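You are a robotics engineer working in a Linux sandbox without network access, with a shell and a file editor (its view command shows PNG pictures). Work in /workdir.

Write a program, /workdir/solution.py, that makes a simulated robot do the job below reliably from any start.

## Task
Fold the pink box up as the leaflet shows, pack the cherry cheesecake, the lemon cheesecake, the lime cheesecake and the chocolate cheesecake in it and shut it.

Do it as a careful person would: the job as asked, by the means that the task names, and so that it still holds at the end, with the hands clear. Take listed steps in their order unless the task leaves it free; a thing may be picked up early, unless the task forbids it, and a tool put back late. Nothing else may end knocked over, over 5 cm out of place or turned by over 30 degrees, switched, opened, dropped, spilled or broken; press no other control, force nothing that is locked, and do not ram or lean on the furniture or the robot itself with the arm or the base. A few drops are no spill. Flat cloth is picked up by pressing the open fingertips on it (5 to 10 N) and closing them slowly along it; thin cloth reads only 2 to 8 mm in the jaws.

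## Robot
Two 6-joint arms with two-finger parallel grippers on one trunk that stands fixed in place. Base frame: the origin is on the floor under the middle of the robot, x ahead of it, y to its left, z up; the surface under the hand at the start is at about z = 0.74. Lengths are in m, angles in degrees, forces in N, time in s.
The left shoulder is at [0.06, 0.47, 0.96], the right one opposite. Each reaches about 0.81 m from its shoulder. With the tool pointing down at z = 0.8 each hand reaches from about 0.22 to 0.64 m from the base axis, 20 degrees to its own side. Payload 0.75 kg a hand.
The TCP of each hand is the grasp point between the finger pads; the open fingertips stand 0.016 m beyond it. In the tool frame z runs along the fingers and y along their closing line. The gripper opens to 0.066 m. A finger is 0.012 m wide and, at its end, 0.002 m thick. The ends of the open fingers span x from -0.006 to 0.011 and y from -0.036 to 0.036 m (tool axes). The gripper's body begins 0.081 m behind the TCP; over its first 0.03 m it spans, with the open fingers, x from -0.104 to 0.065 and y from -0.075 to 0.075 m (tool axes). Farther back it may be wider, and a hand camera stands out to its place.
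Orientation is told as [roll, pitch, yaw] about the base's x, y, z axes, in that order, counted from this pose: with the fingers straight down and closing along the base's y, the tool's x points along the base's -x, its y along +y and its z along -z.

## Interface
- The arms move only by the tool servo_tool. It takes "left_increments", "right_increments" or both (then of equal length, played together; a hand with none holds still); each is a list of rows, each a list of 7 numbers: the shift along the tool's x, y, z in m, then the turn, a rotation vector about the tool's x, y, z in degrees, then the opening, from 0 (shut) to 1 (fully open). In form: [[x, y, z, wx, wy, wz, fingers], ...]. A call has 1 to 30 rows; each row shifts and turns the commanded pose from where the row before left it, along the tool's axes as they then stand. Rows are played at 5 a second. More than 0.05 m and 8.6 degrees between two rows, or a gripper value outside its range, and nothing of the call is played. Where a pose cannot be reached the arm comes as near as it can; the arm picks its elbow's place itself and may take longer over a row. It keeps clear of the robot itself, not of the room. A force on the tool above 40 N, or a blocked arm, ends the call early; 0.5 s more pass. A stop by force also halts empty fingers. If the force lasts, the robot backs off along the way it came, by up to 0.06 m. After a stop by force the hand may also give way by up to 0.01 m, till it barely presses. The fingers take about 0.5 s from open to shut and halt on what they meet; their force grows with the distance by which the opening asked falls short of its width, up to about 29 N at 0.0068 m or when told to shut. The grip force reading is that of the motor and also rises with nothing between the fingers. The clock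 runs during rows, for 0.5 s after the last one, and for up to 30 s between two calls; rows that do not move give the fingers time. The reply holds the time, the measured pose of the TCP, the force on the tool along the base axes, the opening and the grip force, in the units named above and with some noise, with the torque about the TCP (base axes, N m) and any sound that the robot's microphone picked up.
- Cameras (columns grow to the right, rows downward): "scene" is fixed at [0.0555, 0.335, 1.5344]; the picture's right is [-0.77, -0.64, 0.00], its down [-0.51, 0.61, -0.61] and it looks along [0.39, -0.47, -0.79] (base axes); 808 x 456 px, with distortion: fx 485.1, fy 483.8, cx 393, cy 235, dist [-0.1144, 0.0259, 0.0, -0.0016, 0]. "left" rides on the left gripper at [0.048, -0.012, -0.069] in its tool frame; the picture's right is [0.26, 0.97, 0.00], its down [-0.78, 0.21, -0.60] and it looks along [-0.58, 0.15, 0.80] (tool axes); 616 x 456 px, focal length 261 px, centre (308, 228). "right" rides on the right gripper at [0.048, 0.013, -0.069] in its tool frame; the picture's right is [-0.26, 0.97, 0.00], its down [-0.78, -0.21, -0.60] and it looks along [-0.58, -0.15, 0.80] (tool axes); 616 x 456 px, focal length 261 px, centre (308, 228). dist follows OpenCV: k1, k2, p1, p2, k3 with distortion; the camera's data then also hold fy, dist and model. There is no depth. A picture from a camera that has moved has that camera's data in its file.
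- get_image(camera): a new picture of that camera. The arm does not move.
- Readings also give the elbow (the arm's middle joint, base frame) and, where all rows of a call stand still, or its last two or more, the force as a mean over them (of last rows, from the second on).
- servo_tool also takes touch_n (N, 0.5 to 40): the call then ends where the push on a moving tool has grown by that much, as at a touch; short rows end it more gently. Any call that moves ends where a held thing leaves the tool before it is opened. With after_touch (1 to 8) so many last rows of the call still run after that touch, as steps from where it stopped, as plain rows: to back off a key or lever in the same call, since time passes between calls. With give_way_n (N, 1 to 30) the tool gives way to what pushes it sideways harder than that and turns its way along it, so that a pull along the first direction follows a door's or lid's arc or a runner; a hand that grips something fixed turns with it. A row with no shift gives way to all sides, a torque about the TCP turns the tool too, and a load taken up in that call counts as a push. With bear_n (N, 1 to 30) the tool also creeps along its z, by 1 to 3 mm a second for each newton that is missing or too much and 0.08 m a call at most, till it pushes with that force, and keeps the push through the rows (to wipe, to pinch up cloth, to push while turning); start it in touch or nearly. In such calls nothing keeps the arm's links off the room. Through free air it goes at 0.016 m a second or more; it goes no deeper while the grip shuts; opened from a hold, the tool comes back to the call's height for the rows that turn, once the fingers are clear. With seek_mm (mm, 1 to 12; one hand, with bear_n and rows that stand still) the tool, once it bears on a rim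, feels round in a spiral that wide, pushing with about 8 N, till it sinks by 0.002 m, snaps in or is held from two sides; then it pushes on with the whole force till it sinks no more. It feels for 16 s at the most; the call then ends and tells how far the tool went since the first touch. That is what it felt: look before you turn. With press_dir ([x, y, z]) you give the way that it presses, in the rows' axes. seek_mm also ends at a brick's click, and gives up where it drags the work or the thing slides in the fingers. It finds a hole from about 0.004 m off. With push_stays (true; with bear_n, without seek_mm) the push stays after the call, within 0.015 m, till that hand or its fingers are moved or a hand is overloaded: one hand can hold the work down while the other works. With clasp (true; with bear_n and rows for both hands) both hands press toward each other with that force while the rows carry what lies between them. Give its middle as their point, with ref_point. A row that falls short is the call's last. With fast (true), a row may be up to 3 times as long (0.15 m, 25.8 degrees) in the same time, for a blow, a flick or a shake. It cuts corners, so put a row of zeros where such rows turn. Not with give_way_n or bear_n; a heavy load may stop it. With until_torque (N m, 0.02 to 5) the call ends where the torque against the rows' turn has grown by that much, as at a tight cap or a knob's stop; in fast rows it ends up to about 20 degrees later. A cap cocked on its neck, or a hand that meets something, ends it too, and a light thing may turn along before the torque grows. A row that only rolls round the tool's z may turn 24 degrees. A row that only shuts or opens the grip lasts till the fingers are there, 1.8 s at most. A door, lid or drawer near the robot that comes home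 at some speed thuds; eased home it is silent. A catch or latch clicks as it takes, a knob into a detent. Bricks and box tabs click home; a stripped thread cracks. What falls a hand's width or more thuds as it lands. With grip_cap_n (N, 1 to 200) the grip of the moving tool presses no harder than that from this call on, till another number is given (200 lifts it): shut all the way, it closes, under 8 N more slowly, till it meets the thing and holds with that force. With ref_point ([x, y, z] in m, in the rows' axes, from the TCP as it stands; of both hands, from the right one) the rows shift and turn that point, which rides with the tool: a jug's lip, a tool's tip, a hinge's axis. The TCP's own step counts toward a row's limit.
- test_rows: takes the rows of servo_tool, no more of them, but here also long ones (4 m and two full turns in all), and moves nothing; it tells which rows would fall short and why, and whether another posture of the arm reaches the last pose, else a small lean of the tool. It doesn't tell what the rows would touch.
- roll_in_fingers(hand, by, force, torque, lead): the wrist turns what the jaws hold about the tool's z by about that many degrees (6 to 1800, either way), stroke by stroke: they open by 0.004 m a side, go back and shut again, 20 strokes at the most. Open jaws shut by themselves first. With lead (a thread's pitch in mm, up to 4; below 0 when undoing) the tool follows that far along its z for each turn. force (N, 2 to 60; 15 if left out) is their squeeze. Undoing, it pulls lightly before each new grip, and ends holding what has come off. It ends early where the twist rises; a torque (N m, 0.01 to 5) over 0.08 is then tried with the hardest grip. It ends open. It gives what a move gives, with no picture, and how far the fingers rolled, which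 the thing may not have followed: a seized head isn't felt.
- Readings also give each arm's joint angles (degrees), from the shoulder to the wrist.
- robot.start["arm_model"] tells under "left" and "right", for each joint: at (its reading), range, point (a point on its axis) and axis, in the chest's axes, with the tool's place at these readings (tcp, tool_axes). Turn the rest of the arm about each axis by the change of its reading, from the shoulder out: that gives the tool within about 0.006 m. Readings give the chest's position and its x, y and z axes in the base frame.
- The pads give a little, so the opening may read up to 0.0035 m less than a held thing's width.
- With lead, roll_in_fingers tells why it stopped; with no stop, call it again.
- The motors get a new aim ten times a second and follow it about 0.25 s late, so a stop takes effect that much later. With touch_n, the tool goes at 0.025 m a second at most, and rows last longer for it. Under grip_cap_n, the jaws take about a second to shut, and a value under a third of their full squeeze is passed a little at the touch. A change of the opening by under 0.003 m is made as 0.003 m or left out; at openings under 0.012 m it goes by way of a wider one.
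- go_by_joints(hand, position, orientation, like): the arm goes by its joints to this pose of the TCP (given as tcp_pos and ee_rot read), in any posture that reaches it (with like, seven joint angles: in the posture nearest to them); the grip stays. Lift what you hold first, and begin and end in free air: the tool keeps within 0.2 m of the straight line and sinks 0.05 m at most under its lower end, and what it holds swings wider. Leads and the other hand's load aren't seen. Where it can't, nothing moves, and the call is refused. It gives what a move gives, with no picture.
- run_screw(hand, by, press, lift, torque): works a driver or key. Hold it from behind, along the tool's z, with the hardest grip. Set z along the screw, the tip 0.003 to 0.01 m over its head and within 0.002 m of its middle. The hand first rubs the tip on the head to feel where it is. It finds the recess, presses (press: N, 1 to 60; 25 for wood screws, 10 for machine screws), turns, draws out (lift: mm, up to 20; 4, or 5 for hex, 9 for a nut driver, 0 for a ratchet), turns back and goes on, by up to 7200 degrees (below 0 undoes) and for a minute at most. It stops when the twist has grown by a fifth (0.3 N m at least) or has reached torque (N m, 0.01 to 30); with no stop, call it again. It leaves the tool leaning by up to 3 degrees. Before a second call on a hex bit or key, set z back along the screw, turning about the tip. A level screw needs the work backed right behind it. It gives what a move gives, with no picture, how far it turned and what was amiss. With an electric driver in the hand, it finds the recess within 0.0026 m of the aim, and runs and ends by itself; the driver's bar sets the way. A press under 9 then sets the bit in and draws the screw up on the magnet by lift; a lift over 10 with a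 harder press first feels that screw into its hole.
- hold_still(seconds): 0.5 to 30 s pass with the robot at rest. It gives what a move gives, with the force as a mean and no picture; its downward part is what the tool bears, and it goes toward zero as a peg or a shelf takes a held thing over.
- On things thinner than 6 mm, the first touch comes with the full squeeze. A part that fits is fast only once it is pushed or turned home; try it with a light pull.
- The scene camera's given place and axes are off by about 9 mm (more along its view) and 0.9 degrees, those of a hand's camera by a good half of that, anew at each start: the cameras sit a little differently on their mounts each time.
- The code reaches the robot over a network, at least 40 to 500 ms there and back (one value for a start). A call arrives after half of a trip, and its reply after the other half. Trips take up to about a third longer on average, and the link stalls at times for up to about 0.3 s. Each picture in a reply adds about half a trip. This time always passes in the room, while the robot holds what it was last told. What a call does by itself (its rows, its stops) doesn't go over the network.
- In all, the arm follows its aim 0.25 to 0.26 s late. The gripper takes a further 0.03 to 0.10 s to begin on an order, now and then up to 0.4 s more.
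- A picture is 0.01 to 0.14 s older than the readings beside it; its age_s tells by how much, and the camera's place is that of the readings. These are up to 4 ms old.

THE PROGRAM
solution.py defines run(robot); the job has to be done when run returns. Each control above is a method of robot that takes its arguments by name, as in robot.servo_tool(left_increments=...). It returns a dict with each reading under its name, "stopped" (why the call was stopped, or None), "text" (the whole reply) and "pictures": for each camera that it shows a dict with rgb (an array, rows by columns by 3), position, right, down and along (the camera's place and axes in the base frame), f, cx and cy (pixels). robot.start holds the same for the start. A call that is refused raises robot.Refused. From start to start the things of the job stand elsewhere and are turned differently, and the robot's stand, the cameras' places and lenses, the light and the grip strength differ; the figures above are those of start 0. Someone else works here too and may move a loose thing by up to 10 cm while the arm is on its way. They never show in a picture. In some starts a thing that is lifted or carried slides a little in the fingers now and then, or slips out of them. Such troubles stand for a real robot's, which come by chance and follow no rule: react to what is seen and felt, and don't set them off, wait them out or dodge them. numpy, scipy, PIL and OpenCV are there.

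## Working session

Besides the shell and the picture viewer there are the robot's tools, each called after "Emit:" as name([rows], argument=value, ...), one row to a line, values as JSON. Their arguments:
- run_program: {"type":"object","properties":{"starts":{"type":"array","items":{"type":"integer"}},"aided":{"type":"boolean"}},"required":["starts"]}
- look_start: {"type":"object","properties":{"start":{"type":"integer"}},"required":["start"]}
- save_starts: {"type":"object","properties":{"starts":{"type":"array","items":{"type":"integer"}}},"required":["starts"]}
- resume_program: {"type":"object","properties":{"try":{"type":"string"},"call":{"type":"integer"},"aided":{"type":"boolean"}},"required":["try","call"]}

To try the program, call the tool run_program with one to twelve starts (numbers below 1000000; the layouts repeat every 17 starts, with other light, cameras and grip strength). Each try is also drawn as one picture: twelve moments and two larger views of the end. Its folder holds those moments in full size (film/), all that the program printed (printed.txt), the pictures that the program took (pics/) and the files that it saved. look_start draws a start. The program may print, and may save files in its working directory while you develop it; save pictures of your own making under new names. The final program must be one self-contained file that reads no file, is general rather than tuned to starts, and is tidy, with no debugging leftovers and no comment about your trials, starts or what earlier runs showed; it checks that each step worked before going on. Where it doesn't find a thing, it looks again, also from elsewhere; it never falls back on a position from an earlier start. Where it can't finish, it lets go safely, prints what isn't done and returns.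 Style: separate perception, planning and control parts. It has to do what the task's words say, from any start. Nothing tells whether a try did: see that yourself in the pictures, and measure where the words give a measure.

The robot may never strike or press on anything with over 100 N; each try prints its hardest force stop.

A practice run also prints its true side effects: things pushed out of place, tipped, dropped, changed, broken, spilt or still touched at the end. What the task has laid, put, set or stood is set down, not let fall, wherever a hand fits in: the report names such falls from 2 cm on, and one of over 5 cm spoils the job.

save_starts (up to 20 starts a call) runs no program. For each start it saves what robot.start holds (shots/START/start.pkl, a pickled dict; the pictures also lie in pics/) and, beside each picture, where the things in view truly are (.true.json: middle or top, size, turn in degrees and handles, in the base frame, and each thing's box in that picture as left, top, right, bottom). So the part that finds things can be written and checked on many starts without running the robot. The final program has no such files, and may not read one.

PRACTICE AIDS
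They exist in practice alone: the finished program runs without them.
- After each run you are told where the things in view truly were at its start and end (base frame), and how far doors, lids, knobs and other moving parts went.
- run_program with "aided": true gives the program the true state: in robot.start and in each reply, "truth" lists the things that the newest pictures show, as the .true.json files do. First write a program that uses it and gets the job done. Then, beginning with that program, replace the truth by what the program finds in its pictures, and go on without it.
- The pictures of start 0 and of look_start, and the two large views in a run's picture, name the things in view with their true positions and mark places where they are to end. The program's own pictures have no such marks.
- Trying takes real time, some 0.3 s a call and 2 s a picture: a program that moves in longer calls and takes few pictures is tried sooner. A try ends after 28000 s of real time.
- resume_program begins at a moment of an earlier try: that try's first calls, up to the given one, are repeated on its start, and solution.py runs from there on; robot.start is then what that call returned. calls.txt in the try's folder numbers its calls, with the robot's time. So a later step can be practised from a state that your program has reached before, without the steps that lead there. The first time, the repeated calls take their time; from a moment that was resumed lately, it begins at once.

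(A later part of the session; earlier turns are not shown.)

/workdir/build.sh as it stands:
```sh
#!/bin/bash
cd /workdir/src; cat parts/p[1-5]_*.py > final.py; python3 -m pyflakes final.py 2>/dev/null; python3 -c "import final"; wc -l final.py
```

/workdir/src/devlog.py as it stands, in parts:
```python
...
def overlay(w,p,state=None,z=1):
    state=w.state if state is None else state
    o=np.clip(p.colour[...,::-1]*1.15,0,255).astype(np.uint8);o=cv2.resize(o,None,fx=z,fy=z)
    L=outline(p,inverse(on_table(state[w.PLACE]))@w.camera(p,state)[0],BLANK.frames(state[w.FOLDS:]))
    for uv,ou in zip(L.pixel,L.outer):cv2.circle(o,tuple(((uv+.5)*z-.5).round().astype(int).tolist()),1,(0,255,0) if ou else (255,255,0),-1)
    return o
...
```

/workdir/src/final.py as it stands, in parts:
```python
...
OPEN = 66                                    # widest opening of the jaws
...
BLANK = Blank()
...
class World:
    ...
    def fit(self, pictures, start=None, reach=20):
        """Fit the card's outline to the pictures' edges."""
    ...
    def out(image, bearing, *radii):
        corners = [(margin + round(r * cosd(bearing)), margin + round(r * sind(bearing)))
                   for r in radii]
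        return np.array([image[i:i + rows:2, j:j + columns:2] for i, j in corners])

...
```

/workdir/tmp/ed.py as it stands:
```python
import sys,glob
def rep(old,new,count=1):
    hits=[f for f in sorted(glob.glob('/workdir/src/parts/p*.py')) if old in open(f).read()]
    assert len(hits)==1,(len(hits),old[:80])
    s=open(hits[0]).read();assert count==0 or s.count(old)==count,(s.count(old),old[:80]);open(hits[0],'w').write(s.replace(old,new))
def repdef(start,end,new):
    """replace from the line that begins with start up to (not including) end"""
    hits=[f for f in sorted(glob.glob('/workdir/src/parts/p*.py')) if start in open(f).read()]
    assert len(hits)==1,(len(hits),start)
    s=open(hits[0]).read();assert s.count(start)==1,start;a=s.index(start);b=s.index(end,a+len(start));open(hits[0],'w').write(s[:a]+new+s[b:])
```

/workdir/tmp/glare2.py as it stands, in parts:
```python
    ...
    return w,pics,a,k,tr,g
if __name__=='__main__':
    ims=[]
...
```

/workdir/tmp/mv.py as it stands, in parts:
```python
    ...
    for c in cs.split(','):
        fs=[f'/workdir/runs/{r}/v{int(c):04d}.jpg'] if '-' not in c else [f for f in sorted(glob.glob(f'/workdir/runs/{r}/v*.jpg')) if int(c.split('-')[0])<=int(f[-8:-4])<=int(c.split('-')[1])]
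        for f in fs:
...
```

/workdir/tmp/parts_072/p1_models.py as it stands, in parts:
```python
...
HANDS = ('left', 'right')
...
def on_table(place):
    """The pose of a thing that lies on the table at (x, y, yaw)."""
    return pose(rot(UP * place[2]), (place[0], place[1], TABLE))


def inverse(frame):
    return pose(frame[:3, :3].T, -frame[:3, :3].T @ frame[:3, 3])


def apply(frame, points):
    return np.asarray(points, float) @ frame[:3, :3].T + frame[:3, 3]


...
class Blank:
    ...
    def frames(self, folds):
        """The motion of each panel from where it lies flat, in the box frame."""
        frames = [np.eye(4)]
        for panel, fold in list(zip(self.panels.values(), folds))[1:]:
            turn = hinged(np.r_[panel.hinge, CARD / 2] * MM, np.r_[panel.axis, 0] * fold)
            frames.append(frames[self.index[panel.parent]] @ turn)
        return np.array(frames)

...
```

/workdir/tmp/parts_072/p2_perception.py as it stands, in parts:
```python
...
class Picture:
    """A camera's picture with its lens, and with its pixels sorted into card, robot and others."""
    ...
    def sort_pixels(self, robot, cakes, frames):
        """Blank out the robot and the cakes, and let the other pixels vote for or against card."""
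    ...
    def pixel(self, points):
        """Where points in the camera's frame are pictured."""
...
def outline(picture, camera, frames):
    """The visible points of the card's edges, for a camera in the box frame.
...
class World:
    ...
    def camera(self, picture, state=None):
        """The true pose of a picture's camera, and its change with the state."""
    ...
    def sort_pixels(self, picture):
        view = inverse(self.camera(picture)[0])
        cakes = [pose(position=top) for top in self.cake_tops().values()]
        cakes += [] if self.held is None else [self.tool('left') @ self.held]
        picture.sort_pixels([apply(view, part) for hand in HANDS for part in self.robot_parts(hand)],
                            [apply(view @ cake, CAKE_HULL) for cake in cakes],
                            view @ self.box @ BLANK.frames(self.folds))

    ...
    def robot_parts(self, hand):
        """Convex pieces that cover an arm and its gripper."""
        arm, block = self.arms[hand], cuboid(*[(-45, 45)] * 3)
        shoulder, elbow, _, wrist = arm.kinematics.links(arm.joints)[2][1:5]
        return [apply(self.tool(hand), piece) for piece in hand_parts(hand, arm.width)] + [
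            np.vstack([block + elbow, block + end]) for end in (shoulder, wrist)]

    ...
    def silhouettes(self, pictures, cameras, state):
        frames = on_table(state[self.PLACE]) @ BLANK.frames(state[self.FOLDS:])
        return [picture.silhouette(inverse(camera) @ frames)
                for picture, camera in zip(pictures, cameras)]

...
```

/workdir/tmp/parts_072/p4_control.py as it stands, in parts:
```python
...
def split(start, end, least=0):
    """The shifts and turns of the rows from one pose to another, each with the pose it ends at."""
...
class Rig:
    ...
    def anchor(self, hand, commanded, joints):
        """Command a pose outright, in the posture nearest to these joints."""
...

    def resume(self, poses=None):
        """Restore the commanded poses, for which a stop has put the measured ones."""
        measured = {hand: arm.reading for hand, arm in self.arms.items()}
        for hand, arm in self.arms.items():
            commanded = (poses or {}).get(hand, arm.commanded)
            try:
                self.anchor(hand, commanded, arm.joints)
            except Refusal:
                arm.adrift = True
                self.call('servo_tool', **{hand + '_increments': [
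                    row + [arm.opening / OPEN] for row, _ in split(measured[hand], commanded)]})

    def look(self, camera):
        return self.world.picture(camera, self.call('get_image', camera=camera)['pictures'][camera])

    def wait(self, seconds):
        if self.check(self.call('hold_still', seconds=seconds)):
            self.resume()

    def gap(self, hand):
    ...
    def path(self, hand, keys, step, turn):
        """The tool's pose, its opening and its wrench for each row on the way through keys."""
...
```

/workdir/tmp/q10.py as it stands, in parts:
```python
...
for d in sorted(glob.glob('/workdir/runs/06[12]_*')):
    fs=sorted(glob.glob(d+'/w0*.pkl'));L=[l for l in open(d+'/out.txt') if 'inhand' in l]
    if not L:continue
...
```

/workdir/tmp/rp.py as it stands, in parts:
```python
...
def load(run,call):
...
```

View /workdir/runs/073_start319/v0242.jpg

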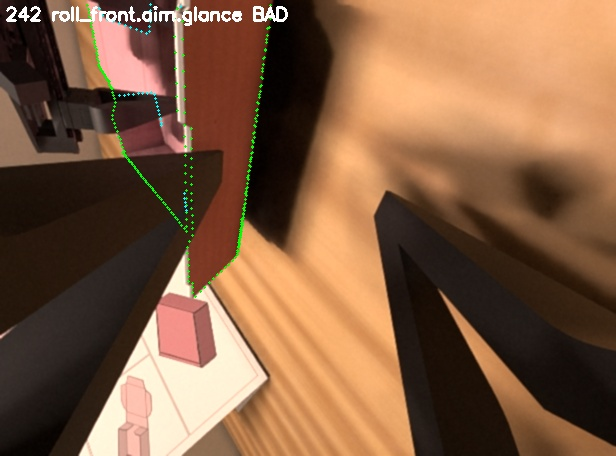

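```bash
cd /workdir; grep -n "^class \|^def \|    def " src/parts/p2_perception.py; sed -n '/^class World/,$p' src/parts/p2_perception.py | sed -n 1,260p
```

```text
7:def camera_pose(data):
11:def tool_pose(reply, hand):
16:class Picture:
21:    def __init__(self, camera, data):
36:    def allow_for_glare(self):
38:        def patches(mask):
45:    def covered(self, pieces):
54:    def gauge(self, frames):
65:    def sort_pixels(self, robot, cakes, frames):
76:    def pixel(self, points):
86:    def inside(self, pixels, margin=2):
90:    def shows(self, points, margin=2):
96:    def sample(image, pixels):
103:    def lit(self, pixels):
106:    def silhouette(self, frames):
117:    def core(self, mask, line):
128:def outline(picture, camera, frames):
167:def edge_offsets(picture, line, reach):
191:def finger_edges(width):
204:def robust_update(mean, covariance, start, measure, reaches, noise):
227:class Fit:
237:    def good(self):
242:    def sure(self):
245:    def or_else(self, other, lead):
251:class World:
265:    def __init__(self, start, arms):
283:    def place(self):
287:    def box(self):
291:    def folds(self):
294:    def angle(self, *names):
298:    def reset(self, index, value, spread):
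303:    def expect(self, spread, **degrees):
308:    def loosen(self, spread, *names):
313:    def nudge(self, shift, turn, place=None):
319:    def memory(self, hand, joints):
323:    def offsets(self, hand, joints):
328:    def tool(self, hand):
332:    def camera(self, picture, state=None):
349:    def picture(self, camera, data):
368:    def sort_pixels(self, picture):
376:    def over_board(self, point):
380:    def is_packed(self, top):
383:    def cake_tops(self):
386:    def robot_parts(self, hand):
393:    def fit_mount(self, picture):
399:        def pixels(error, shift=0):
403:        def measure(state, reach):
429:    def silhouettes(self, pictures, cameras, state):
434:    def fit(self, pictures, start=None, reach=20):
438:        def measure_one(picture, state, reach):
450:        def measure(state, reach):
467:    def search(self, pictures, start, spans):
473:        def filled(values):
478:        def cover(values):
496:    def around(self, shift, turn):
501:    def adopt(self, fit):
506:    def refit(self, pictures, guess, indices):
515:    def follow(self, pictures, doubts=None, anywhere=False):
530:    def fit_widely(self, pictures, fit, spans, free):
532:        def from_elsewhere(shift, turn):
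547:    def align(self, picture):
552:    def find_blank(self, pictures, cell=0.005):
567:def level_grid(height, low, high, cell):
572:def best_match(grid, votes, template, turns):
585:def plan_view(picture, camera, height, low, high, cell):
594:def find_board(views, cell=0.004):
616:def find_cakes(picture, camera, height, low=(0.2, -0.3), high=(0.72, 0.36)):
625:    def out(image, bearing, *radii):
655:def flavour_of(tint):
663:def fit_rim(picture, camera, guess, up=UP):
670:    def measure(top, reach):
class World:
    """One Kalman filter for the arms' errors, the cameras' mounts, the box's place and its folds.

    Each arm has fixed offsets of its joints and offsets that wander as its posture changes.
    """

    OFFSETS = {'left': slice(0, 6), 'right': slice(6, 12)}
    WANDER = {'left': slice(12, 18), 'right': slice(18, 24)}
    MOUNT = {'left': slice(24, 30), 'right': slice(30, 36), 'scene': slice(36, 42)}
    PLACE = [42, 43, 44]
    FOLDS = 45
    WANDER_SIZE = np.radians([0.25, 0.25, 0.3, 0.45, 0.45, 0.4])
    REACHES = (40, 30, 20, 12, 8, 5, 3, 2.5)

    def __init__(self, start, arms):
        self.arms = arms
        self.scene = camera_pose(start['pictures']['scene'])
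        self.last_seen = {hand: arms[hand].joints for hand in HANDS}
        self.board = None
        self.cakes = {}                      # flavour -> the middle of a loose cake's top
        self.packed = {}                     # flavour -> the same of a packed one, in the box frame
        self.held = None                     # the frame of a cake's top in the left tool's
        self.state = np.zeros(self.FOLDS + BLANK.count)
        spread = np.full(len(self.state), 1e-4)
        for hand in HANDS:
            spread[self.OFFSETS[hand]] = np.radians([1.5, 1.2, 1.2, 3, 3, 3])
            spread[self.WANDER[hand]] = self.WANDER_SIZE
            spread[self.MOUNT[hand]] = 0.004, 0.004, 0.007, 0.006, 0.006, 0.006
        spread[self.MOUNT['scene']] = 0.01, 0.01, 0.01, 0.012, 0.012, 0.012
        self.covariance = np.diag(spread ** 2)

    @property
    def place(self):
        return self.state[self.PLACE]

    @property
    def box(self):
        return on_table(self.place)

    @property
    def folds(self):
        return self.state[self.FOLDS:].copy()

    def angle(self, *names):
        """The sum of these folds, in degrees."""
        return float(np.degrees(sum(self.folds[BLANK.index[name]] for name in names)))

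    def reset(self, index, value, spread):
        self.state[index] = value
        self.covariance[index] = self.covariance[:, index] = 0
        self.covariance[index, index] = spread ** 2

    def expect(self, spread, **degrees):
        """Folds were changed, and are now thought to be at these angles."""
        for name, angle in degrees.items():
            self.reset(self.FOLDS + BLANK.index[name], np.radians(angle), np.radians(spread))

    def loosen(self, spread, *names):
        """Folds may have changed by about so many degrees."""
        indices = [self.FOLDS + BLANK.index[name] for name in names]
        self.covariance[indices, indices] += np.radians(spread) ** 2

    def nudge(self, shift, turn, place=None):
        """The box may have moved by about so many millimetres and degrees, or was put at a place."""
        self.covariance[self.PLACE, self.PLACE] += np.array([shift * MM] * 2 + [np.radians(turn)]) ** 2
        if place is not None:
            self.state[self.PLACE] = place

    def memory(self, hand, joints):
        """How much of the wandering offsets still holds at these joints."""
        return np.exp(-norm(joints - self.last_seen[hand]) / 1.2)

    def offsets(self, hand, joints):
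        """True joint angles less their readings."""
        wander = self.state[self.WANDER[hand]] * self.memory(hand, joints)
        return self.state[self.OFFSETS[hand]] + wander

    def tool(self, hand):
        arm = self.arms[hand]
        return arm.kinematics.forward(arm.joints + self.offsets(hand, arm.joints))

    def camera(self, picture, state=None):
        """The true pose of a picture's camera, and its change with the state."""
        state, name = self.state if state is None else state, picture.camera
        jacobian = np.zeros((6, len(state)))
        given = self.scene
        if name in HANDS:
            joints = picture.joints + state[self.OFFSETS[name]] + state[self.WANDER[name]]
            tool, axes, points = self.arms[name].kinematics.links(joints)
            given = tool @ self.arms[name].mount
        error = state[self.MOUNT[name]]
        camera = given @ pose(rot(error[3:]), error[:3])
        jacobian[:, self.MOUNT[name]] = np.kron(np.eye(2), given[:3, :3])
        if name in HANDS:
            by_joint = np.vstack([np.cross(axes, camera[:3, 3] - points).T, axes.T])
            jacobian[:, self.OFFSETS[name]] = jacobian[:, self.WANDER[name]] = by_joint
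        return camera, jacobian

    def picture(self, camera, data):
        """Prepare a new picture, letting the folds creep and its arm's offsets wander first."""
        picture = Picture(camera, data)
        for name in list(BLANK.panels)[1:]:
            self.loosen(np.clip(self.angle(name) / 30, 0.1, 1), name)
        if camera in HANDS:
            arm, wander = self.arms[camera], self.WANDER[camera]
            picture.joints = arm.kinematics.solve(
                camera_pose(data) @ inverse(arm.mount), arm.joints)[0]
            kept = self.memory(camera, arm.joints)
            self.state[wander] *= kept
            self.covariance[wander] *= kept
            self.covariance[:, wander] *= kept
            self.covariance[wander, wander] += np.diag(
                self.WANDER_SIZE ** 2 * (1 - kept ** 2) + np.radians(0.03) ** 2)
            self.last_seen[camera] = arm.joints
        self.sort_pixels(picture)
        return picture

    def sort_pixels(self, picture):
        view = inverse(self.camera(picture)[0])
        cakes = [pose(position=top) for top in self.cake_tops().values()]
        cakes += [] if self.held is None else [self.tool('left') @ self.held]
        picture.sort_pixels([apply(view, part) for hand in HANDS for part in self.robot_parts(hand)],
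                            [apply(view @ cake, CAKE_HULL) for cake in cakes],
                            view @ self.box @ BLANK.frames(self.folds))

    def over_board(self, point):
        return self.board is None or bool(np.all(
            np.abs(apply(inverse(on_table(self.board)), point)[:2]) < np.array(BOARD_SIZE[:2]) * MM / 2))

    def is_packed(self, top):
        return any(norm(apply(self.box, packed) - top) < 0.025 for packed in self.packed.values())

    def cake_tops(self):
        return {**self.cakes, **{name: apply(self.box, top) for name, top in self.packed.items()}}

    def robot_parts(self, hand):
        """Convex pieces that cover an arm and its gripper."""
        arm, block = self.arms[hand], cuboid(*[(-45, 45)] * 3)
        shoulder, elbow, _, wrist = arm.kinematics.links(arm.joints)[2][1:5]
        return [apply(self.tool(hand), piece) for piece in hand_parts(hand, arm.width)] + [
            np.vstack([block + elbow, block + end]) for end in (shoulder, wrist)]

    def fit_mount(self, picture):
        """Correct a hand camera's mount by where it shows its own open fingers."""
        arm, mount = self.arms[picture.camera], self.MOUNT[picture.camera]
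        points, along, away = finger_edges(arm.width)
        red = np.ascontiguousarray(picture.colour[..., 0])

        def pixels(error, shift=0):
            view = inverse(arm.mount @ pose(rot(error[3:]), error[:3]))
            return picture.pixel(apply(view, points + shift))

        def measure(state, reach):
            error = state[mount]
            pixel = pixels(error)
            tangent = pixels(error, 0.01 * along) - pixel
            normal = unit(np.c_[tangent[:, 1], -tangent[:, 0]])
            normal *= np.sign(dot(normal, pixels(error, MM * away) - pixel))[:, None]
            steps = np.arange(-reach - 3, reach + 3.01, 0.5)
            line = picture.sample(red, pixel[:, None] + steps[:, None] * normal[:, None])
            at = np.arange(6, len(steps) - 6)
            rise = np.log((line[:, at + 4] + 10) / (line[:, at - 4] + 10)) * (line[:, at + 4] > 60)
            best = rise.argmax(1)
            window = line[np.arange(len(best))[:, None], best[:, None] + np.arange(13)]
            finger = (window - window[:, -1:]) / (window[:, :1] - window[:, -1:] + 1e-6)
            jacobian = np.zeros((len(points), len(state)))
            jacobian[:, mount] = np.transpose(
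                [dot(pixels(error + change) - pixel, normal) / 1e-6 for change in np.eye(6) * 1e-6])
            offset = steps[best] + 0.5 * np.clip(finger, 0, 1).sum(1) - 0.25
            return jacobian, offset, 1.0 * (rise.max(1) > 0.45)

        state, covariance, left = robust_update(
            self.state, self.covariance, self.state, measure, (45, 30, 20, 12, 6, 3), 0.6)
        good = np.mean(left < 0.8) > 0.6
        if good:
            self.state, self.covariance = state, covariance
        return good

    def silhouettes(self, pictures, cameras, state):
        frames = on_table(state[self.PLACE]) @ BLANK.frames(state[self.FOLDS:])
        return [picture.silhouette(inverse(camera) @ frames)
                for picture, camera in zip(pictures, cameras)]

    def fit(self, pictures, start=None, reach=20):
        """Fit the card's outline to the pictures' edges."""
        lines = {}

        def measure_one(picture, state, reach):
            camera, by_state = self.camera(picture, state)
            box, frames = on_table(state[self.PLACE]), BLANK.frames(state[self.FOLDS:])
            line = lines[picture] = outline(picture, inverse(box) @ camera, frames)
            point, across = apply(box, line.point), line.across @ box[:3, :3].T
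            jacobian = -np.c_[across, np.cross(point - camera[:3, 3], across)] @ by_state
            jacobian[:, self.PLACE] = np.c_[across[:, :2], np.cross(line.point, line.across)[:, 2]]
            pivots, axes = BLANK.hinges(frames)
            swing = np.cross(axes, line.point[:, None] - pivots)
            jacobian[:, self.FOLDS:] = dot(swing, line.across[:, None]) * BLANK.carried_by[line.panel]
            return (jacobian * line.gain[:, None], *edge_offsets(picture, line, reach))

        def measure(state, reach):
            return map(np.concatenate, zip(*(measure_one(p, state, reach) for p in pictures)))

        state, covariance, left = robust_update(
            self.state, self.covariance, self.state if start is None else start, measure,
            [r for r in self.REACHES if r <= reach], 1.2)
        in_the_open = np.concatenate([
            line.outer & p.lit(line.pixel[:, None] + [[-2.5], [2.5]] * line.normal[:, None]).all(1)
            for p, line in lines.items()])
        tolerance = np.maximum(1.5, MM * np.concatenate([line.gain for line in lines.values()]))
        masks = self.silhouettes(pictures, [self.camera(p, state)[0] for p in pictures], state)
        votes = np.concatenate([p.evidence[mask > 0] for p, mask in zip(pictures, masks)])
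        core = np.concatenate([p.core(mask, lines[p]) for p, mask in zip(pictures, masks)])
        return Fit(state, covariance, int(in_the_open.sum()),
                   int(np.sum(in_the_open & (left < tolerance))), float(votes.sum()),
                   float(np.sum(core < -0.5) / max(1, np.sum(np.abs(core) > 0.5))))

    def search(self, pictures, start, spans):
        """The state whose silhouette covers the pink best, with some entries free within spans."""
        indices, (low, high) = list(spans), np.array(list(spans.values())).T
        cameras = [self.camera(picture, start)[0] for picture in pictures]
        random = np.random.default_rng(0)

        def filled(values):
            state = start.copy()
            state[indices] = values
            return state

        def cover(values):
            masks = self.silhouettes(pictures, cameras, filled(values))
            departure = np.abs((values - start[indices]) / (high - low)).sum()
            return sum(p.evidence[m > 0].sum() for p, m in zip(pictures, masks)) - 10 * departure

        count = min(12 * len(spans) ** 2 + 12, 240)
        tried = np.vstack([start[indices], random.uniform(low, high, (count, len(spans)))])
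        scores = np.array([cover(values) for values in tried])
        for scale in 0.17 * 0.65 ** np.arange(8):
            best = np.argsort(-scores)[:2 + len(spans)]
            new = tried[random.choice(best, count // 3)]
            changed = random.uniform(size=new.shape) < max(0.5, 3 / len(spans))
            new += changed * random.normal(size=new.shape) * scale * (high - low)
            new = np.clip(new, low, high)
            tried = np.vstack([tried[best], new])
            scores = np.r_[scores[best], [cover(values) for values in new]]
        return filled(tried[np.argmax(scores)]), scores.max()

    def around(self, shift, turn):
        """Spans of the box's place within so many millimetres and degrees."""
        sizes = shift * MM, shift * MM, np.radians(turn)
        return {i: (self.state[i] - size, self.state[i] + size) for i, size in zip(self.PLACE, sizes)}

    def adopt(self, fit):
        if fit.good:
            self.state, self.covariance = fit.state, fit.covariance
        return fit.good

    def refit(self, pictures, guess, indices):
        """Fit from a guess, without what was believed about some entries of the state."""
        before = self.state.copy(), self.covariance.copy()
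        for index in indices:
            self.reset(index, guess[index], 0.15 if index >= self.PLACE[2] else 0.03)
```

```bash
cd /workdir; sed -n 16,126p src/parts/p2_perception.py; sed -n 227,250p src/parts/p2_perception.py; sed -n 506,552p src/parts/p2_perception.py; ls tmp/*.py | tr '\n' ' '
```

```text
class Picture:
    """A camera's picture with its lens, and with its pixels sorted into card, robot and others."""

    SHRINK = 4                               # silhouettes are compared at this reduction

    def __init__(self, camera, data):
        rgb = np.asarray(data['rgb'], np.float32)
        self.camera, self.joints = camera, None
        self.height, self.width = rgb.shape[:2]
        self.focal = np.array([data['f'], data.get('fy', data['f'])])
        self.centre = np.array([data['cx'], data['cy']]) - 0.5
        self.distortion = None if data.get('dist') is None else np.array(data['dist'], float)
        self.colour = cv2.GaussianBlur(rgb, (0, 0), 0.7)
        smooth = cv2.GaussianBlur(rgb, (0, 0), 1.0)
        self.pink = np.log(smooth + 4) @ np.float32([1, -2, 1])
        self.light = np.ascontiguousarray(smooth[..., 0])
        self.reduced = (self.width // self.SHRINK, self.height // self.SHRINK)
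        self.card_pink = self.dark = self.robot = self.evidence = None
        self.allow_for_glare()

    def allow_for_glare(self):
        """Where red is at its limit, a trace of pink means card, and plain white may be anything."""
        def patches(mask):
            return cv2.morphologyEx(np.uint8(mask), cv2.MORPH_OPEN, np.ones((7, 7), np.uint8))

        glare = cv2.dilate(patches(self.light > 246), np.ones((5, 5), np.uint8))
        self.light[patches(glare * (self.pink < 0.09) * (self.pink > -0.05)) > 0] = 0
        self.pink += glare * np.clip((self.pink - 0.05) / 0.04, 0, 1) * np.maximum(0.32 - self.pink, 0)

    def covered(self, pieces):
        """The mask of convex pieces that are given by their corners in the camera's frame."""
        mask = np.zeros((self.height, self.width), np.uint8)
        for corners in pieces:
            if corners[:, 2].min() > 0.012:
                pixels = np.clip(self.pixel(corners), -3000, 3000).astype(np.int32)
                cv2.fillConvexPoly(mask, cv2.convexHull(pixels), 1)
        return cv2.dilate(mask, np.ones((5, 5), np.uint8)).astype(np.float32)

    def gauge(self, frames):
        """Find how pink and how bright the card is, mainly where its panels are expected."""
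        expected = cv2.resize(self.silhouette(frames), (self.width, self.height))
        lit = (self.light > 0.3 * np.percentile(self.light, 90)) & (self.robot == 0)
        counts, bins = np.histogram(self.pink[lit], np.arange(0.2, 0.56, 0.02),
                                    weights=1.0 + 10 * expected[lit])
        typical = bins[np.argmax(counts)] + 0.01
        card = lit & (np.abs(self.pink - typical) < 0.06)
        self.card_pink = typical - 0.13
        self.dark = 0.25 * np.median(self.light[card]) if card.any() else 30

    def sort_pixels(self, robot, cakes, frames):
        """Blank out the robot and the cakes, and let the other pixels vote for or against card."""
        self.robot = self.covered(robot)
        self.gauge(frames)
        self.light[(self.robot > 0) & (self.pink < self.card_pink) | (self.covered(cakes) > 0)] = 0
        lit, pink = self.light > self.dark, self.pink > self.card_pink
        joined = cv2.morphologyEx(np.uint8(lit & pink), cv2.MORPH_CLOSE, np.ones((13, 13), np.uint8))
        other = (self.pink < self.card_pink - 0.05) & (joined == 0)      # not a white cut face
        votes = lit * (1.0 * pink - other)
        self.evidence = cv2.resize(np.float32(votes), self.reduced, interpolation=cv2.INTER_AREA)

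    def pixel(self, points):
        """Where points in the camera's frame are pictured."""
        flat = points[..., :2] / np.maximum(points[..., 2:], 1e-3)
        if self.distortion is not None:
            k1, k2, p1, p2, k3 = self.distortion
            x, y, r = flat[..., 0], flat[..., 1], np.minimum(dot(flat, flat), 2.0)
            skew = [2 * p1 * x * y + p2 * (r + 2 * x * x), p1 * (r + 2 * y * y) + 2 * p2 * x * y]
            flat = flat * (1 + k1 * r + k2 * r ** 2 + k3 * r ** 3)[..., None] + np.stack(skew, -1)
        return flat * self.focal + self.centre

    def inside(self, pixels, margin=2):
        corner = np.array([self.width, self.height]) - 1
        return np.all((pixels > margin) & (pixels < corner - margin), axis=-1)

    def shows(self, points, margin=2):
        depth = points[..., 2]
        ahead = (depth > 0.03) & (np.abs(points[..., :2]).max(-1) < 1.3 * depth)
        return ahead & self.inside(self.pixel(points), margin)

    @staticmethod
    def sample(image, pixels):
        """An image's values at a two-dimensional array of pixels."""
        if not pixels.size:
            return np.zeros(pixels.shape[:2] + image.shape[2:])
        return cv2.remap(image, np.float32(pixels), None, cv2.INTER_LINEAR,
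                         borderMode=cv2.BORDER_REPLICATE)

    def lit(self, pixels):
        return self.inside(pixels, 1) & (self.sample(self.light, pixels) > self.dark)

    def silhouette(self, frames):
        """The reduced mask of the card, whose panels' frames are given in the camera's."""
        mask = np.zeros(self.reduced[::-1], np.uint8)
        for piece in BLANK.pieces:
            frame = frames[piece.panel]
            corners = piece.corners @ frame[:3, :2].T + frame[:3, 3] + frame[:3, 2] * CARD * MM / 2
            if corners[:, 2].max() > 0.03:
                eighths = np.clip((self.pixel(corners) + 0.5) / self.SHRINK * 8 - 4, -3e4, 3e4)
                cv2.fillConvexPoly(mask, eighths.astype(np.int32), 1, shift=3)
        return mask

    def core(self, mask, line):
        """The votes within a silhouette, away from its border and from the cut faces on a line."""
        mask = cv2.erode(mask, None)
        for (x, y), radius in zip(line.pixel / self.SHRINK, line.gain * CARD * MM / self.SHRINK):
            cv2.circle(mask, (int(x), int(y)), int(radius), 0, -1)
        return self.evidence[mask > 0]


Outline = namedtuple('Outline', 'point across pixel normal gain panel outer')

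class Fit:
    """A state fitted to pictures, and how well they bear it out."""
    state: np.ndarray
    covariance: np.ndarray
    edges: int                               # outline points that are in the open
    matched: int                             # those of them that lie on a pictured edge
    cover: float                             # pink within the silhouette, less what is not pink
    stray: float                             # share of the silhouette that is not pink

    @property
    def good(self):
        share = np.interp(self.stray, (0.002, 0.01, 0.05, 0.1), (0.42, 0.55, 0.6, 0.85))
        return self.matched >= share * (self.edges - 8) and self.stray < 0.1 and self.cover > 50

    @property
    def sure(self):
        return self.good and self.matched >= 0.82 * (self.edges - 8)

    def or_else(self, other, lead):
        """This fit, unless another good one is the only good one or has a lead over it."""
        ahead = other.cover + other.matched > self.cover + self.matched + lead
        return other if other.good and (ahead or not self.good) else self


    def refit(self, pictures, guess, indices):
        """Fit from a guess, without what was believed about some entries of the state."""
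        before = self.state.copy(), self.covariance.copy()
        for index in indices:
            self.reset(index, guess[index], 0.15 if index >= self.PLACE[2] else 0.03)
        fit = self.fit(pictures, guess, 30)
        self.state, self.covariance = before
        return fit

    def follow(self, pictures, doubts=None, anywhere=False):
        """Update the box from pictures; doubts gives the range of folds that may be far off."""
        spans = {self.FOLDS + BLANK.index[name]: np.radians(span)
                 for name, span in (doubts or {}).items()}
        fit = self.fit(pictures)
        if spans and fit.good:
            guess, cover = self.search(pictures, fit.state, spans)
            changed = [i for i in spans if abs(guess[i] - fit.state[i]) > np.radians(6)]
            if changed and cover > fit.cover + 15:
                fit = fit.or_else(self.refit(pictures, guess, changed), 0)
        free = {*self.PLACE, *self.FOLDS + np.flatnonzero(np.abs(self.folds) > np.radians(5))}
        if not (fit.sure if anywhere else fit.good):
            fit = fit.or_else(self.refit(pictures, self.state, free), 25)
        return self.adopt(self.fit_widely(pictures, fit, spans, {*free, *spans}) if anywhere else fit)

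    def fit_widely(self, pictures, fit, spans, free):
        """Try to better an unsure fit from other places of the box and other angles within spans."""
        def from_elsewhere(shift, turn):
            guess = self.search(pictures, self.state, {**self.around(shift, turn), **spans})[0]
            return self.refit(pictures, guess, free)

        if not fit.sure:
            fit = fit.or_else(from_elsewhere(30, 10), 25)
        if not fit.good:
            fit = from_elsewhere(130, 45)
        for index, span in spans.items():
            for angle in np.linspace(*span, 6) if fit.good and not fit.sure else ():
                guess = fit.state.copy()
                guess[index] = angle
                fit = fit.or_else(self.refit(pictures, guess, free), 20)
        return fit

    def align(self, picture):
        """Fit the first picture of a camera whose pose is still several degrees off."""
        guess = self.search([picture], self.state, self.around(50, 12))[0]
        return self.adopt(self.fit([picture], guess, 30))

    def find_blank(self, pictures, cell=0.005):
tmp/an1.py tmp/an10.py tmp/an2.py tmp/an3.py tmp/an4.py tmp/an5.py tmp/an6.py tmp/an7.py tmp/an8.py tmp/an9.py tmp/chk.py tmp/chk2.py tmp/chk3.py tmp/e1.py tmp/e2.py tmp/e3.py tmp/e4.py tmp/e60.py tmp/e61.py tmp/e62.py tmp/e63.py tmp/e64.py tmp/e64b.py tmp/e65.py tmp/e65b.py tmp/e66.py tmp/e67.py tmp/e68.py tmp/e69.py tmp/e70.py tmp/e71.py tmp/ed.py tmp/ends.py tmp/env.py tmp/expo.py tmp/final_063.py tmp/final_066.py tmp/final_067.py tmp/final_072.py tmp/fing.py tmp/g1.py tmp/geo.py tmp/glare.py tmp/glare2.py tmp/gloss.py tmp/ik.py tmp/lay.py tmp/lint.py tmp/mont.py tmp/mv.py tmp/off1.py tmp/pv.py tmp/q1.py tmp/q10.py tmp/q11.py tmp/q12.py tmp/q13.py tmp/q14.py tmp/q15.py tmp/q16.py tmp/q17.py tmp/q2.py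 tmp/q3.py tmp/q4.py tmp/q5.py tmp/q6.py tmp/q7.py tmp/q8.py tmp/q9.py tmp/r1.py tmp/r2.py tmp/r3.py tmp/r5.py tmp/r6.py tmp/rect.py tmp/rp.py tmp/scan1.py tmp/solution_fallback.py tmp/st1.py tmp/t2.py tmp/t3.py tmp/t4.py tmp/t5.py tmp/t6.py tmp/t7.py tmp/tc.py tmp/tints.py tmp/tints2.py tmp/tints3.py tmp/vw.py tmp/vw2.py tmp/wall.py tmp/wrapper.py 
```

```bash
cd /workdir/tmp; cat rp.py; cat > s319.py <<'E'
import sys;sys.path.insert(0,'/workdir/src')
from devlog import *
d=sys.argv[1];n=int(sys.argv[2])
w,ps,a,k,tr=pickle.load(open(f'/workdir/runs/{d}/w{n:04d}.pkl','rb'))
cam,call,j,data=ps[0];data=dict(data);data['rgb']=cv2.imdecode(data['rgb'],1)
p=Picture(cam,data);p.joints=j;w.sort_pixels(p)
f=w.fit([p]);print(f.matched,f.edges,f.stray,f.cover,p.card_pink,p.dark)
c=w.camera(p,f.state)[0];m=w.silhouettes([p],[c],f.state)[0]
L=outline(p,inverse(on_table(f.state[w.PLACE]))@c,BLANK.frames(f.state[w.FOLDS:]))
ev=cv2.resize(p.evidence,(p.width,p.height),interpolation=0);M=cv2.resize(m,(p.width,p.height),interpolation=0)
o=overlay(w,p,f.state);e=np.zeros_like(o);e[...,1]=np.clip(ev,0,1)*160;e[...,2]=np.clip(-ev,0,1)*160;e[...,0]=M*200
pk=cv2.applyColorMap(np.clip((p.pink+0.3)*255/1.0,0,255).astype(np.uint8),cv2.COLORMAP_JET)
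cv2.imwrite('m1.png',np.hstack([o[:,:400],e[:,:400],pk[:,:400]]))
print(p.colour[100,220],p.pink[100,220],p.colour[250,215],p.pink[250,215],p.colour[20,240],p.pink[20,240])
E
python3 s319.py 073_start319 242
```

```text
"""offline replay of looks: load(run,start,call) -> world, pictures, args, kwargs, truth"""
import sys,glob,json,pickle,time
sys.path.insert(0,'/workdir/src')
from devlog import *
import final as F
def load(run,call):
    d='/workdir/runs/'+run.replace('_','_start')
    w,ps,a,k,tr=pickle.load(open(f'{d}/w{call:04d}.pkl','rb'))
    pics=[]
    for e in ps:
        cam,c,j=e[:3]
        if len(e)>3:data=dict(e[3]);data['rgb']=cv2.imdecode(data['rgb'],1)
        else:
            gi=[int(l.split()[0]) for l in open(d+'/calls.txt') if 'get_image' in l]
            fs=[f for f in sorted(glob.glob(d+'/pics/*.png')) if not f.split('/')[-1].startswith('000')]
            f=fs[gi.index(c)];data=json.load(open(f[:-4]+'.json'));data['rgb']=cv2.imread(f)[...,::-1]
        p=Picture(cam,data);p.joints=j;w.__dict__.setdefault('packed',{});w.__dict__.setdefault('held',None);w.sort_pixels(p);pics.append(p)
    return w,pics,a,k,tr
def show(ims,n=3,name='m1'):
    ims=[cv2.resize(i,(616,456)) if i.shape[1]==808 else i for i in ims]
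    while len(ims)%n:ims.append(ims[0]*0)
    cv2.imwrite(f'/workdir/tmp/{name}.png',np.vstack([np.hstack(ims[i:i+n]) for i in range(0,len(ims),n)]))
def desc(w,f,tr):
    G['truth']=tr;w2=copy.deepcopy(w);w2.state=f.state
    return f'{"ok " if f.good else "BAD"} {f.matched}/{f.edges} s{f.stray:.3f} c{f.cover:.0f} '+compare(w2)
106 175 0.08802588996763754 1470.0 0.19999999999999996 25.99122
[104.07215   46.560345  28.665882] 0.32816863 [107.841156  49.12898   31.485552] 0.34860945 [106.81397   47.261375  28.390043] 0.31453347
```

View /workdir/tmp/m1.png

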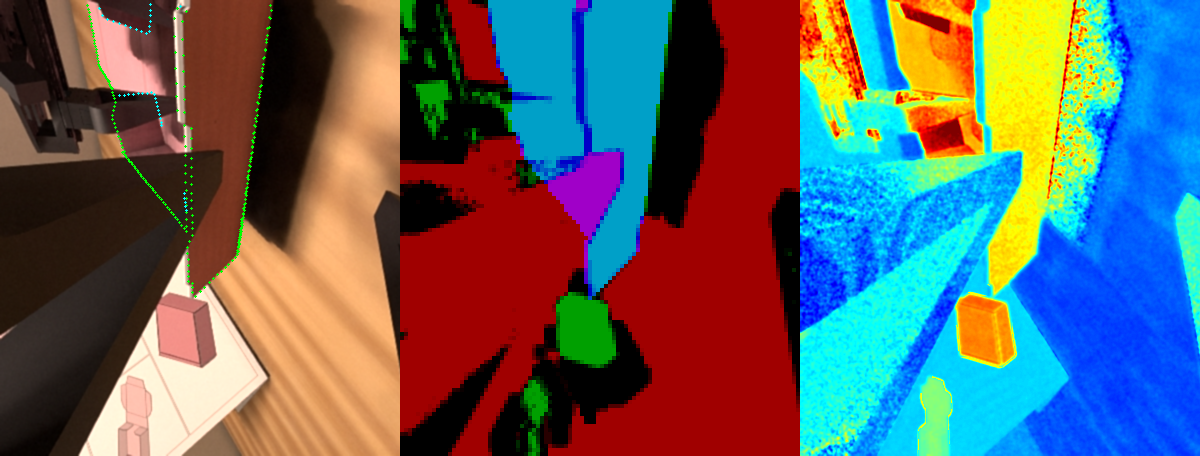

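```bash
cd /workdir; grep -n "def hand_parts" -A32 src/parts/p1_models.py; grep -n "def cuboid" -A6 src/parts/p1_models.py; sed -n 191,203p src/parts/p2_perception.py; cd tmp; cat >> s319.py <<'E'
view=inverse(w.camera(p)[0])
for h in HANDS:
    print(h,w.arms[h].width,[round(apply(view,q)[:,2].min(),3) for q in w.robot_parts(h)])
o[p.robot>0]=o[p.robot>0]//2+np.uint8([100,0,0]);cv2.imwrite('m1.png',o)
E
python3 s319.py 073_start319 242
```

```text
177:def hand_parts(hand, width):
178-    """Corners of the convex pieces of a gripper in its tool frame; the four finger pieces first."""
179-    knuckle = cuboid((-24, 29), (5, 25), [-44])
180-    blade = np.vstack([cuboid((-2.4, 7.4), (0, BLADE), [16]), knuckle])
181-    heel = np.vstack([knuckle, cuboid((-20, 25), (5, 34), [-80])])
182-    fingers = [(piece + [0, width / 2, 0]) * [1, side, 1]
183-               for piece in (blade, heel) for side in (1, -1)]
184-    lens = 13 if hand == 'right' else -13
185-    return fingers + [cuboid((-24, 28), (-75, 75), (-81, -118)),
186-                      cuboid((40, 65), (lens - 11, lens + 11), (-66, -88)),
187-                      cuboid((-108, -55), (-23, 23), (-95, -150)),
188-                      cuboid((-36, 26), (-26, 26), (-118, -215))]
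189-
190-
191-@functools.lru_cache(maxsize=None)
192-def hand_shape(hand, millimetres):
193-    """Points along a gripper's edges, and the face planes of each of its pieces."""
194-    points, faces = [], []
195-    for corners in hand_parts(hand, millimetres * MM):
196-        hull = ConvexHull(corners)
197-        faces.append(np.unique(hull.equations.round(6), axis=0))
198-        edges = {pair for face in hull.simplices for pair in itertools.combinations(sorted(face), 2)}
199-        for a, b in edges:
200-            count = int(norm(corners[a] - corners[b]) / 0.014) + 2
201-            points.append(np.linspace(corners[a], corners[b], count))
202-    return np.unique(np.vstack(points).round(5), axis=0), faces
203-
204-
205-def hand_gap(points, hand, tool, width):
206-    """Distance of points from a gripper."""
207-    local = apply(inverse(tool), points)
208-    faces = hand_shape(hand, round(width / MM))[1]
209-    return np.min([(local @ planes[:, :3].T + planes[:, 3]).max(1) for planes in faces], axis=0)
118:def cuboid(xs, ys, zs):
119-    return np.array(list(itertools.product(xs, ys, zs)), float) * MM
120-
121-
122:def cuboid_gap(points, low, high):
123-    """Signed distance of points from an upright cuboid."""
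124-    beyond = np.maximum(np.asarray(low) - points, points - np.asarray(high))
125-    return norm(np.maximum(beyond, 0)) + np.minimum(beyond.max(-1), 0)
126-
127-
128-class Kinematics:
def finger_edges(width):
    """Points on the edges of the open fingers, the edges' directions and the ways off them."""
    edges = (((7.4, BLADE, 16), (15.43, 19.41, -24), np.linspace(0.08, 0.75, 14), (1, 0, 0)),
             ((-2.43, 0, 16), (-16.77, 3.91, -24), np.linspace(0.08, 1.2, 18), (-1, -1, 0)),
             ((7.4, 0, 16), (-2.43, 0, 16), np.linspace(0.25, 0.8, 6), (0, -1, 0.3)))
    rows = []
    for side, (start, end, parts, away) in itertools.product((1, -1), edges):
        start, end = ((np.array(p) * MM + [0, width / 2, 0]) * [1, side, 1] for p in (start, end))
        rows += [(start + part * (end - start), end - start, np.multiply(away, [1, side, 1]))
                 for part in parts]
    return [np.array(column) for column in zip(*rows)]


106 175 0.08802588996763754 1470.0 0.19999999999999996 25.99122
[104.07215   46.560345  28.665882] 0.32816863 [107.841156  49.12898   31.485552] 0.34860945 [106.81397   47.261375  28.390043] 0.31453347
left 0.05 [np.float64(0.021), np.float64(0.009), np.float64(-0.006), np.float64(-0.019), np.float64(-0.053), np.float64(-0.043), np.float64(-0.023), np.float64(-0.123), np.float64(-0.461), np.float64(-0.46)]
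right 0.0497 [np.float64(0.193), np.float64(0.147), np.float64(0.178), np.float64(0.126), np.float64(0.096), np.float64(0.132), np.float64(0.164), np.float64(0.078), np.float64(-0.171), np.float64(-0.171)]
```

View /workdir/tmp/m1.png

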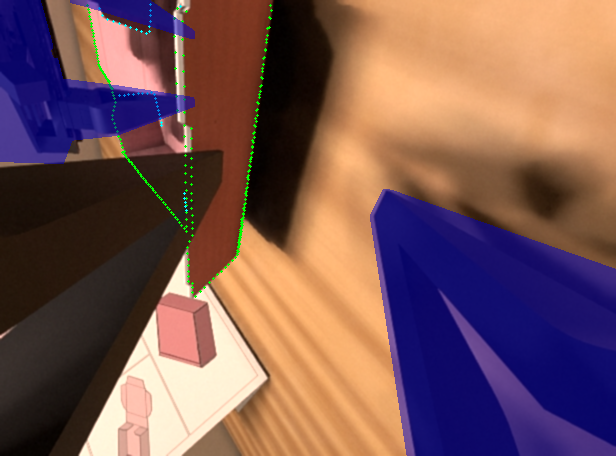

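```bash
cd /workdir/tmp; nproc; cat > e80.py <<'E'
from ed import *
rep("""            if corners[:, 2].min() > 0.012:
                pixels = np.clip(self.pixel(corners), -3000, 3000).astype(np.int32)
""","""            if corners[:, 2].min() > 0.003:
                pixels = np.clip(self.pixel(corners), -9000, 9000).astype(np.int32)
""")
repdef("    def resume(self, poses=None):","    def look(self, camera):\n        return self.world",'''    def resume(self, poses=None):
        """Restore the commanded poses, for which a stop has put the measured ones."""
        def stopped_again(hand, measured):
            arm = self.arms[hand]
            commanded = (poses or {}).get(hand, arm.commanded)
            try:
                reply = self.anchor(hand, commanded, arm.joints)
            except Refusal:
                arm.adrift = True
                reply = self.call('servo_tool', **{hand + '_increments': [
                    row + [arm.opening / OPEN] for row, _ in split(measured, commanded)]})
            return 'left the tool' in (reply['stopped'] or '')

        for _ in range(4):
            readings = {hand: arm.reading for hand, arm in self.arms.items()}
            if not any(stopped_again(hand, readings[hand]) for hand in HANDS):
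                return

''')
E
python3 e80.py; ../build.sh
cat > reg.py <<'E'
import sys,glob,os
from rp import *
from multiprocessing import Pool
def old_covered(self, pieces):
    mask = np.zeros((self.height, self.width), np.uint8)
    for corners in pieces:
        if corners[:, 2].min() > 0.012:
            pixels = np.clip(self.pixel(corners), -3000, 3000).astype(np.int32)
            cv2.fillConvexPoly(mask, cv2.convexHull(pixels), 1)
    return cv2.dilate(mask, np.ones((5, 5), np.uint8)).astype(np.float32)
new_covered=Picture.covered
def one(a):
    run,c=a;out=[]
    try:
      for cov in(old_covered,new_covered):
        Picture.covered=cov
        w,pics,ar,k,tr=load(run,c)
        if len(pics)>1:return None
        f=w.fit(pics);out.append((f.good,f.matched,f.edges,f.stray,f.state[42:].copy()))
    except Exception as e:return None
    return run,c,out
if __name__=='__main__':
    jobs=[(d.split('/')[-1].replace('start',''),int(f[-8:-4])) for r in sys.argv[1:] for d in sorted(glob.glob(f'/workdir/runs/{r}')) for f in sorted(glob.glob(d+'/w0*.pkl'))]
    print(len(jobs))
    with Pool(int(os.cpu_count())) as p:R=[r for r in p.map(one,jobs,8) if r]
    pickle.dump(R,open('reg.pkl','wb'))
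    print('good old/new',sum(r[2][0][0] for r in R),sum(r[2][1][0] for r in R),len(R))
    print('share old/new',np.mean([r[2][0][1]/max(1,r[2][0][2]) for r in R]),np.mean([r[2][1][1]/max(1,r[2][1][2]) for r in R]))
    for run,c,(o,n) in R:
        d=np.abs(o[4]-n[4]);
        if o[0]!=n[0] or (o[0] and (d[:2].max()>0.001 or d[2:].max()>np.radians(3))):print(run,c,o[:3],'%.3f'%o[3],n[:3],'%.3f'%n[3],'d %.1fmm %.1fdeg'%(d[:2].max()*1e3,np.degrees(d[2:].max())),int(d[2:].argmax()))
E
time timeout 500 python3 reg.py '073_*' '071_start2[0-2]*'
```

```text
2
2712 final.py
658
good old/new 609 613 649
share old/new 0.8540647753189297 0.8556471261947148
073_319 242 (np.False_, 106, 175) 0.088 (True, 94, 112) 0.000 d 0.0mm 0.0deg 14
073_319 254 (np.False_, 92, 165) 0.063 (True, 82, 108) 0.000 d 0.1mm 0.1deg 2
071_220 391 (np.False_, 99, 140) 0.398 (True, 98, 100) 0.000 d 0.0mm 0.1deg 3
071_220 394 (False, 99, 103) 0.461 (True, 96, 98) 0.000 d 0.0mm 0.1deg 3
real	2m23.369s
user	4m31.207s
sys	0m7.606s
```

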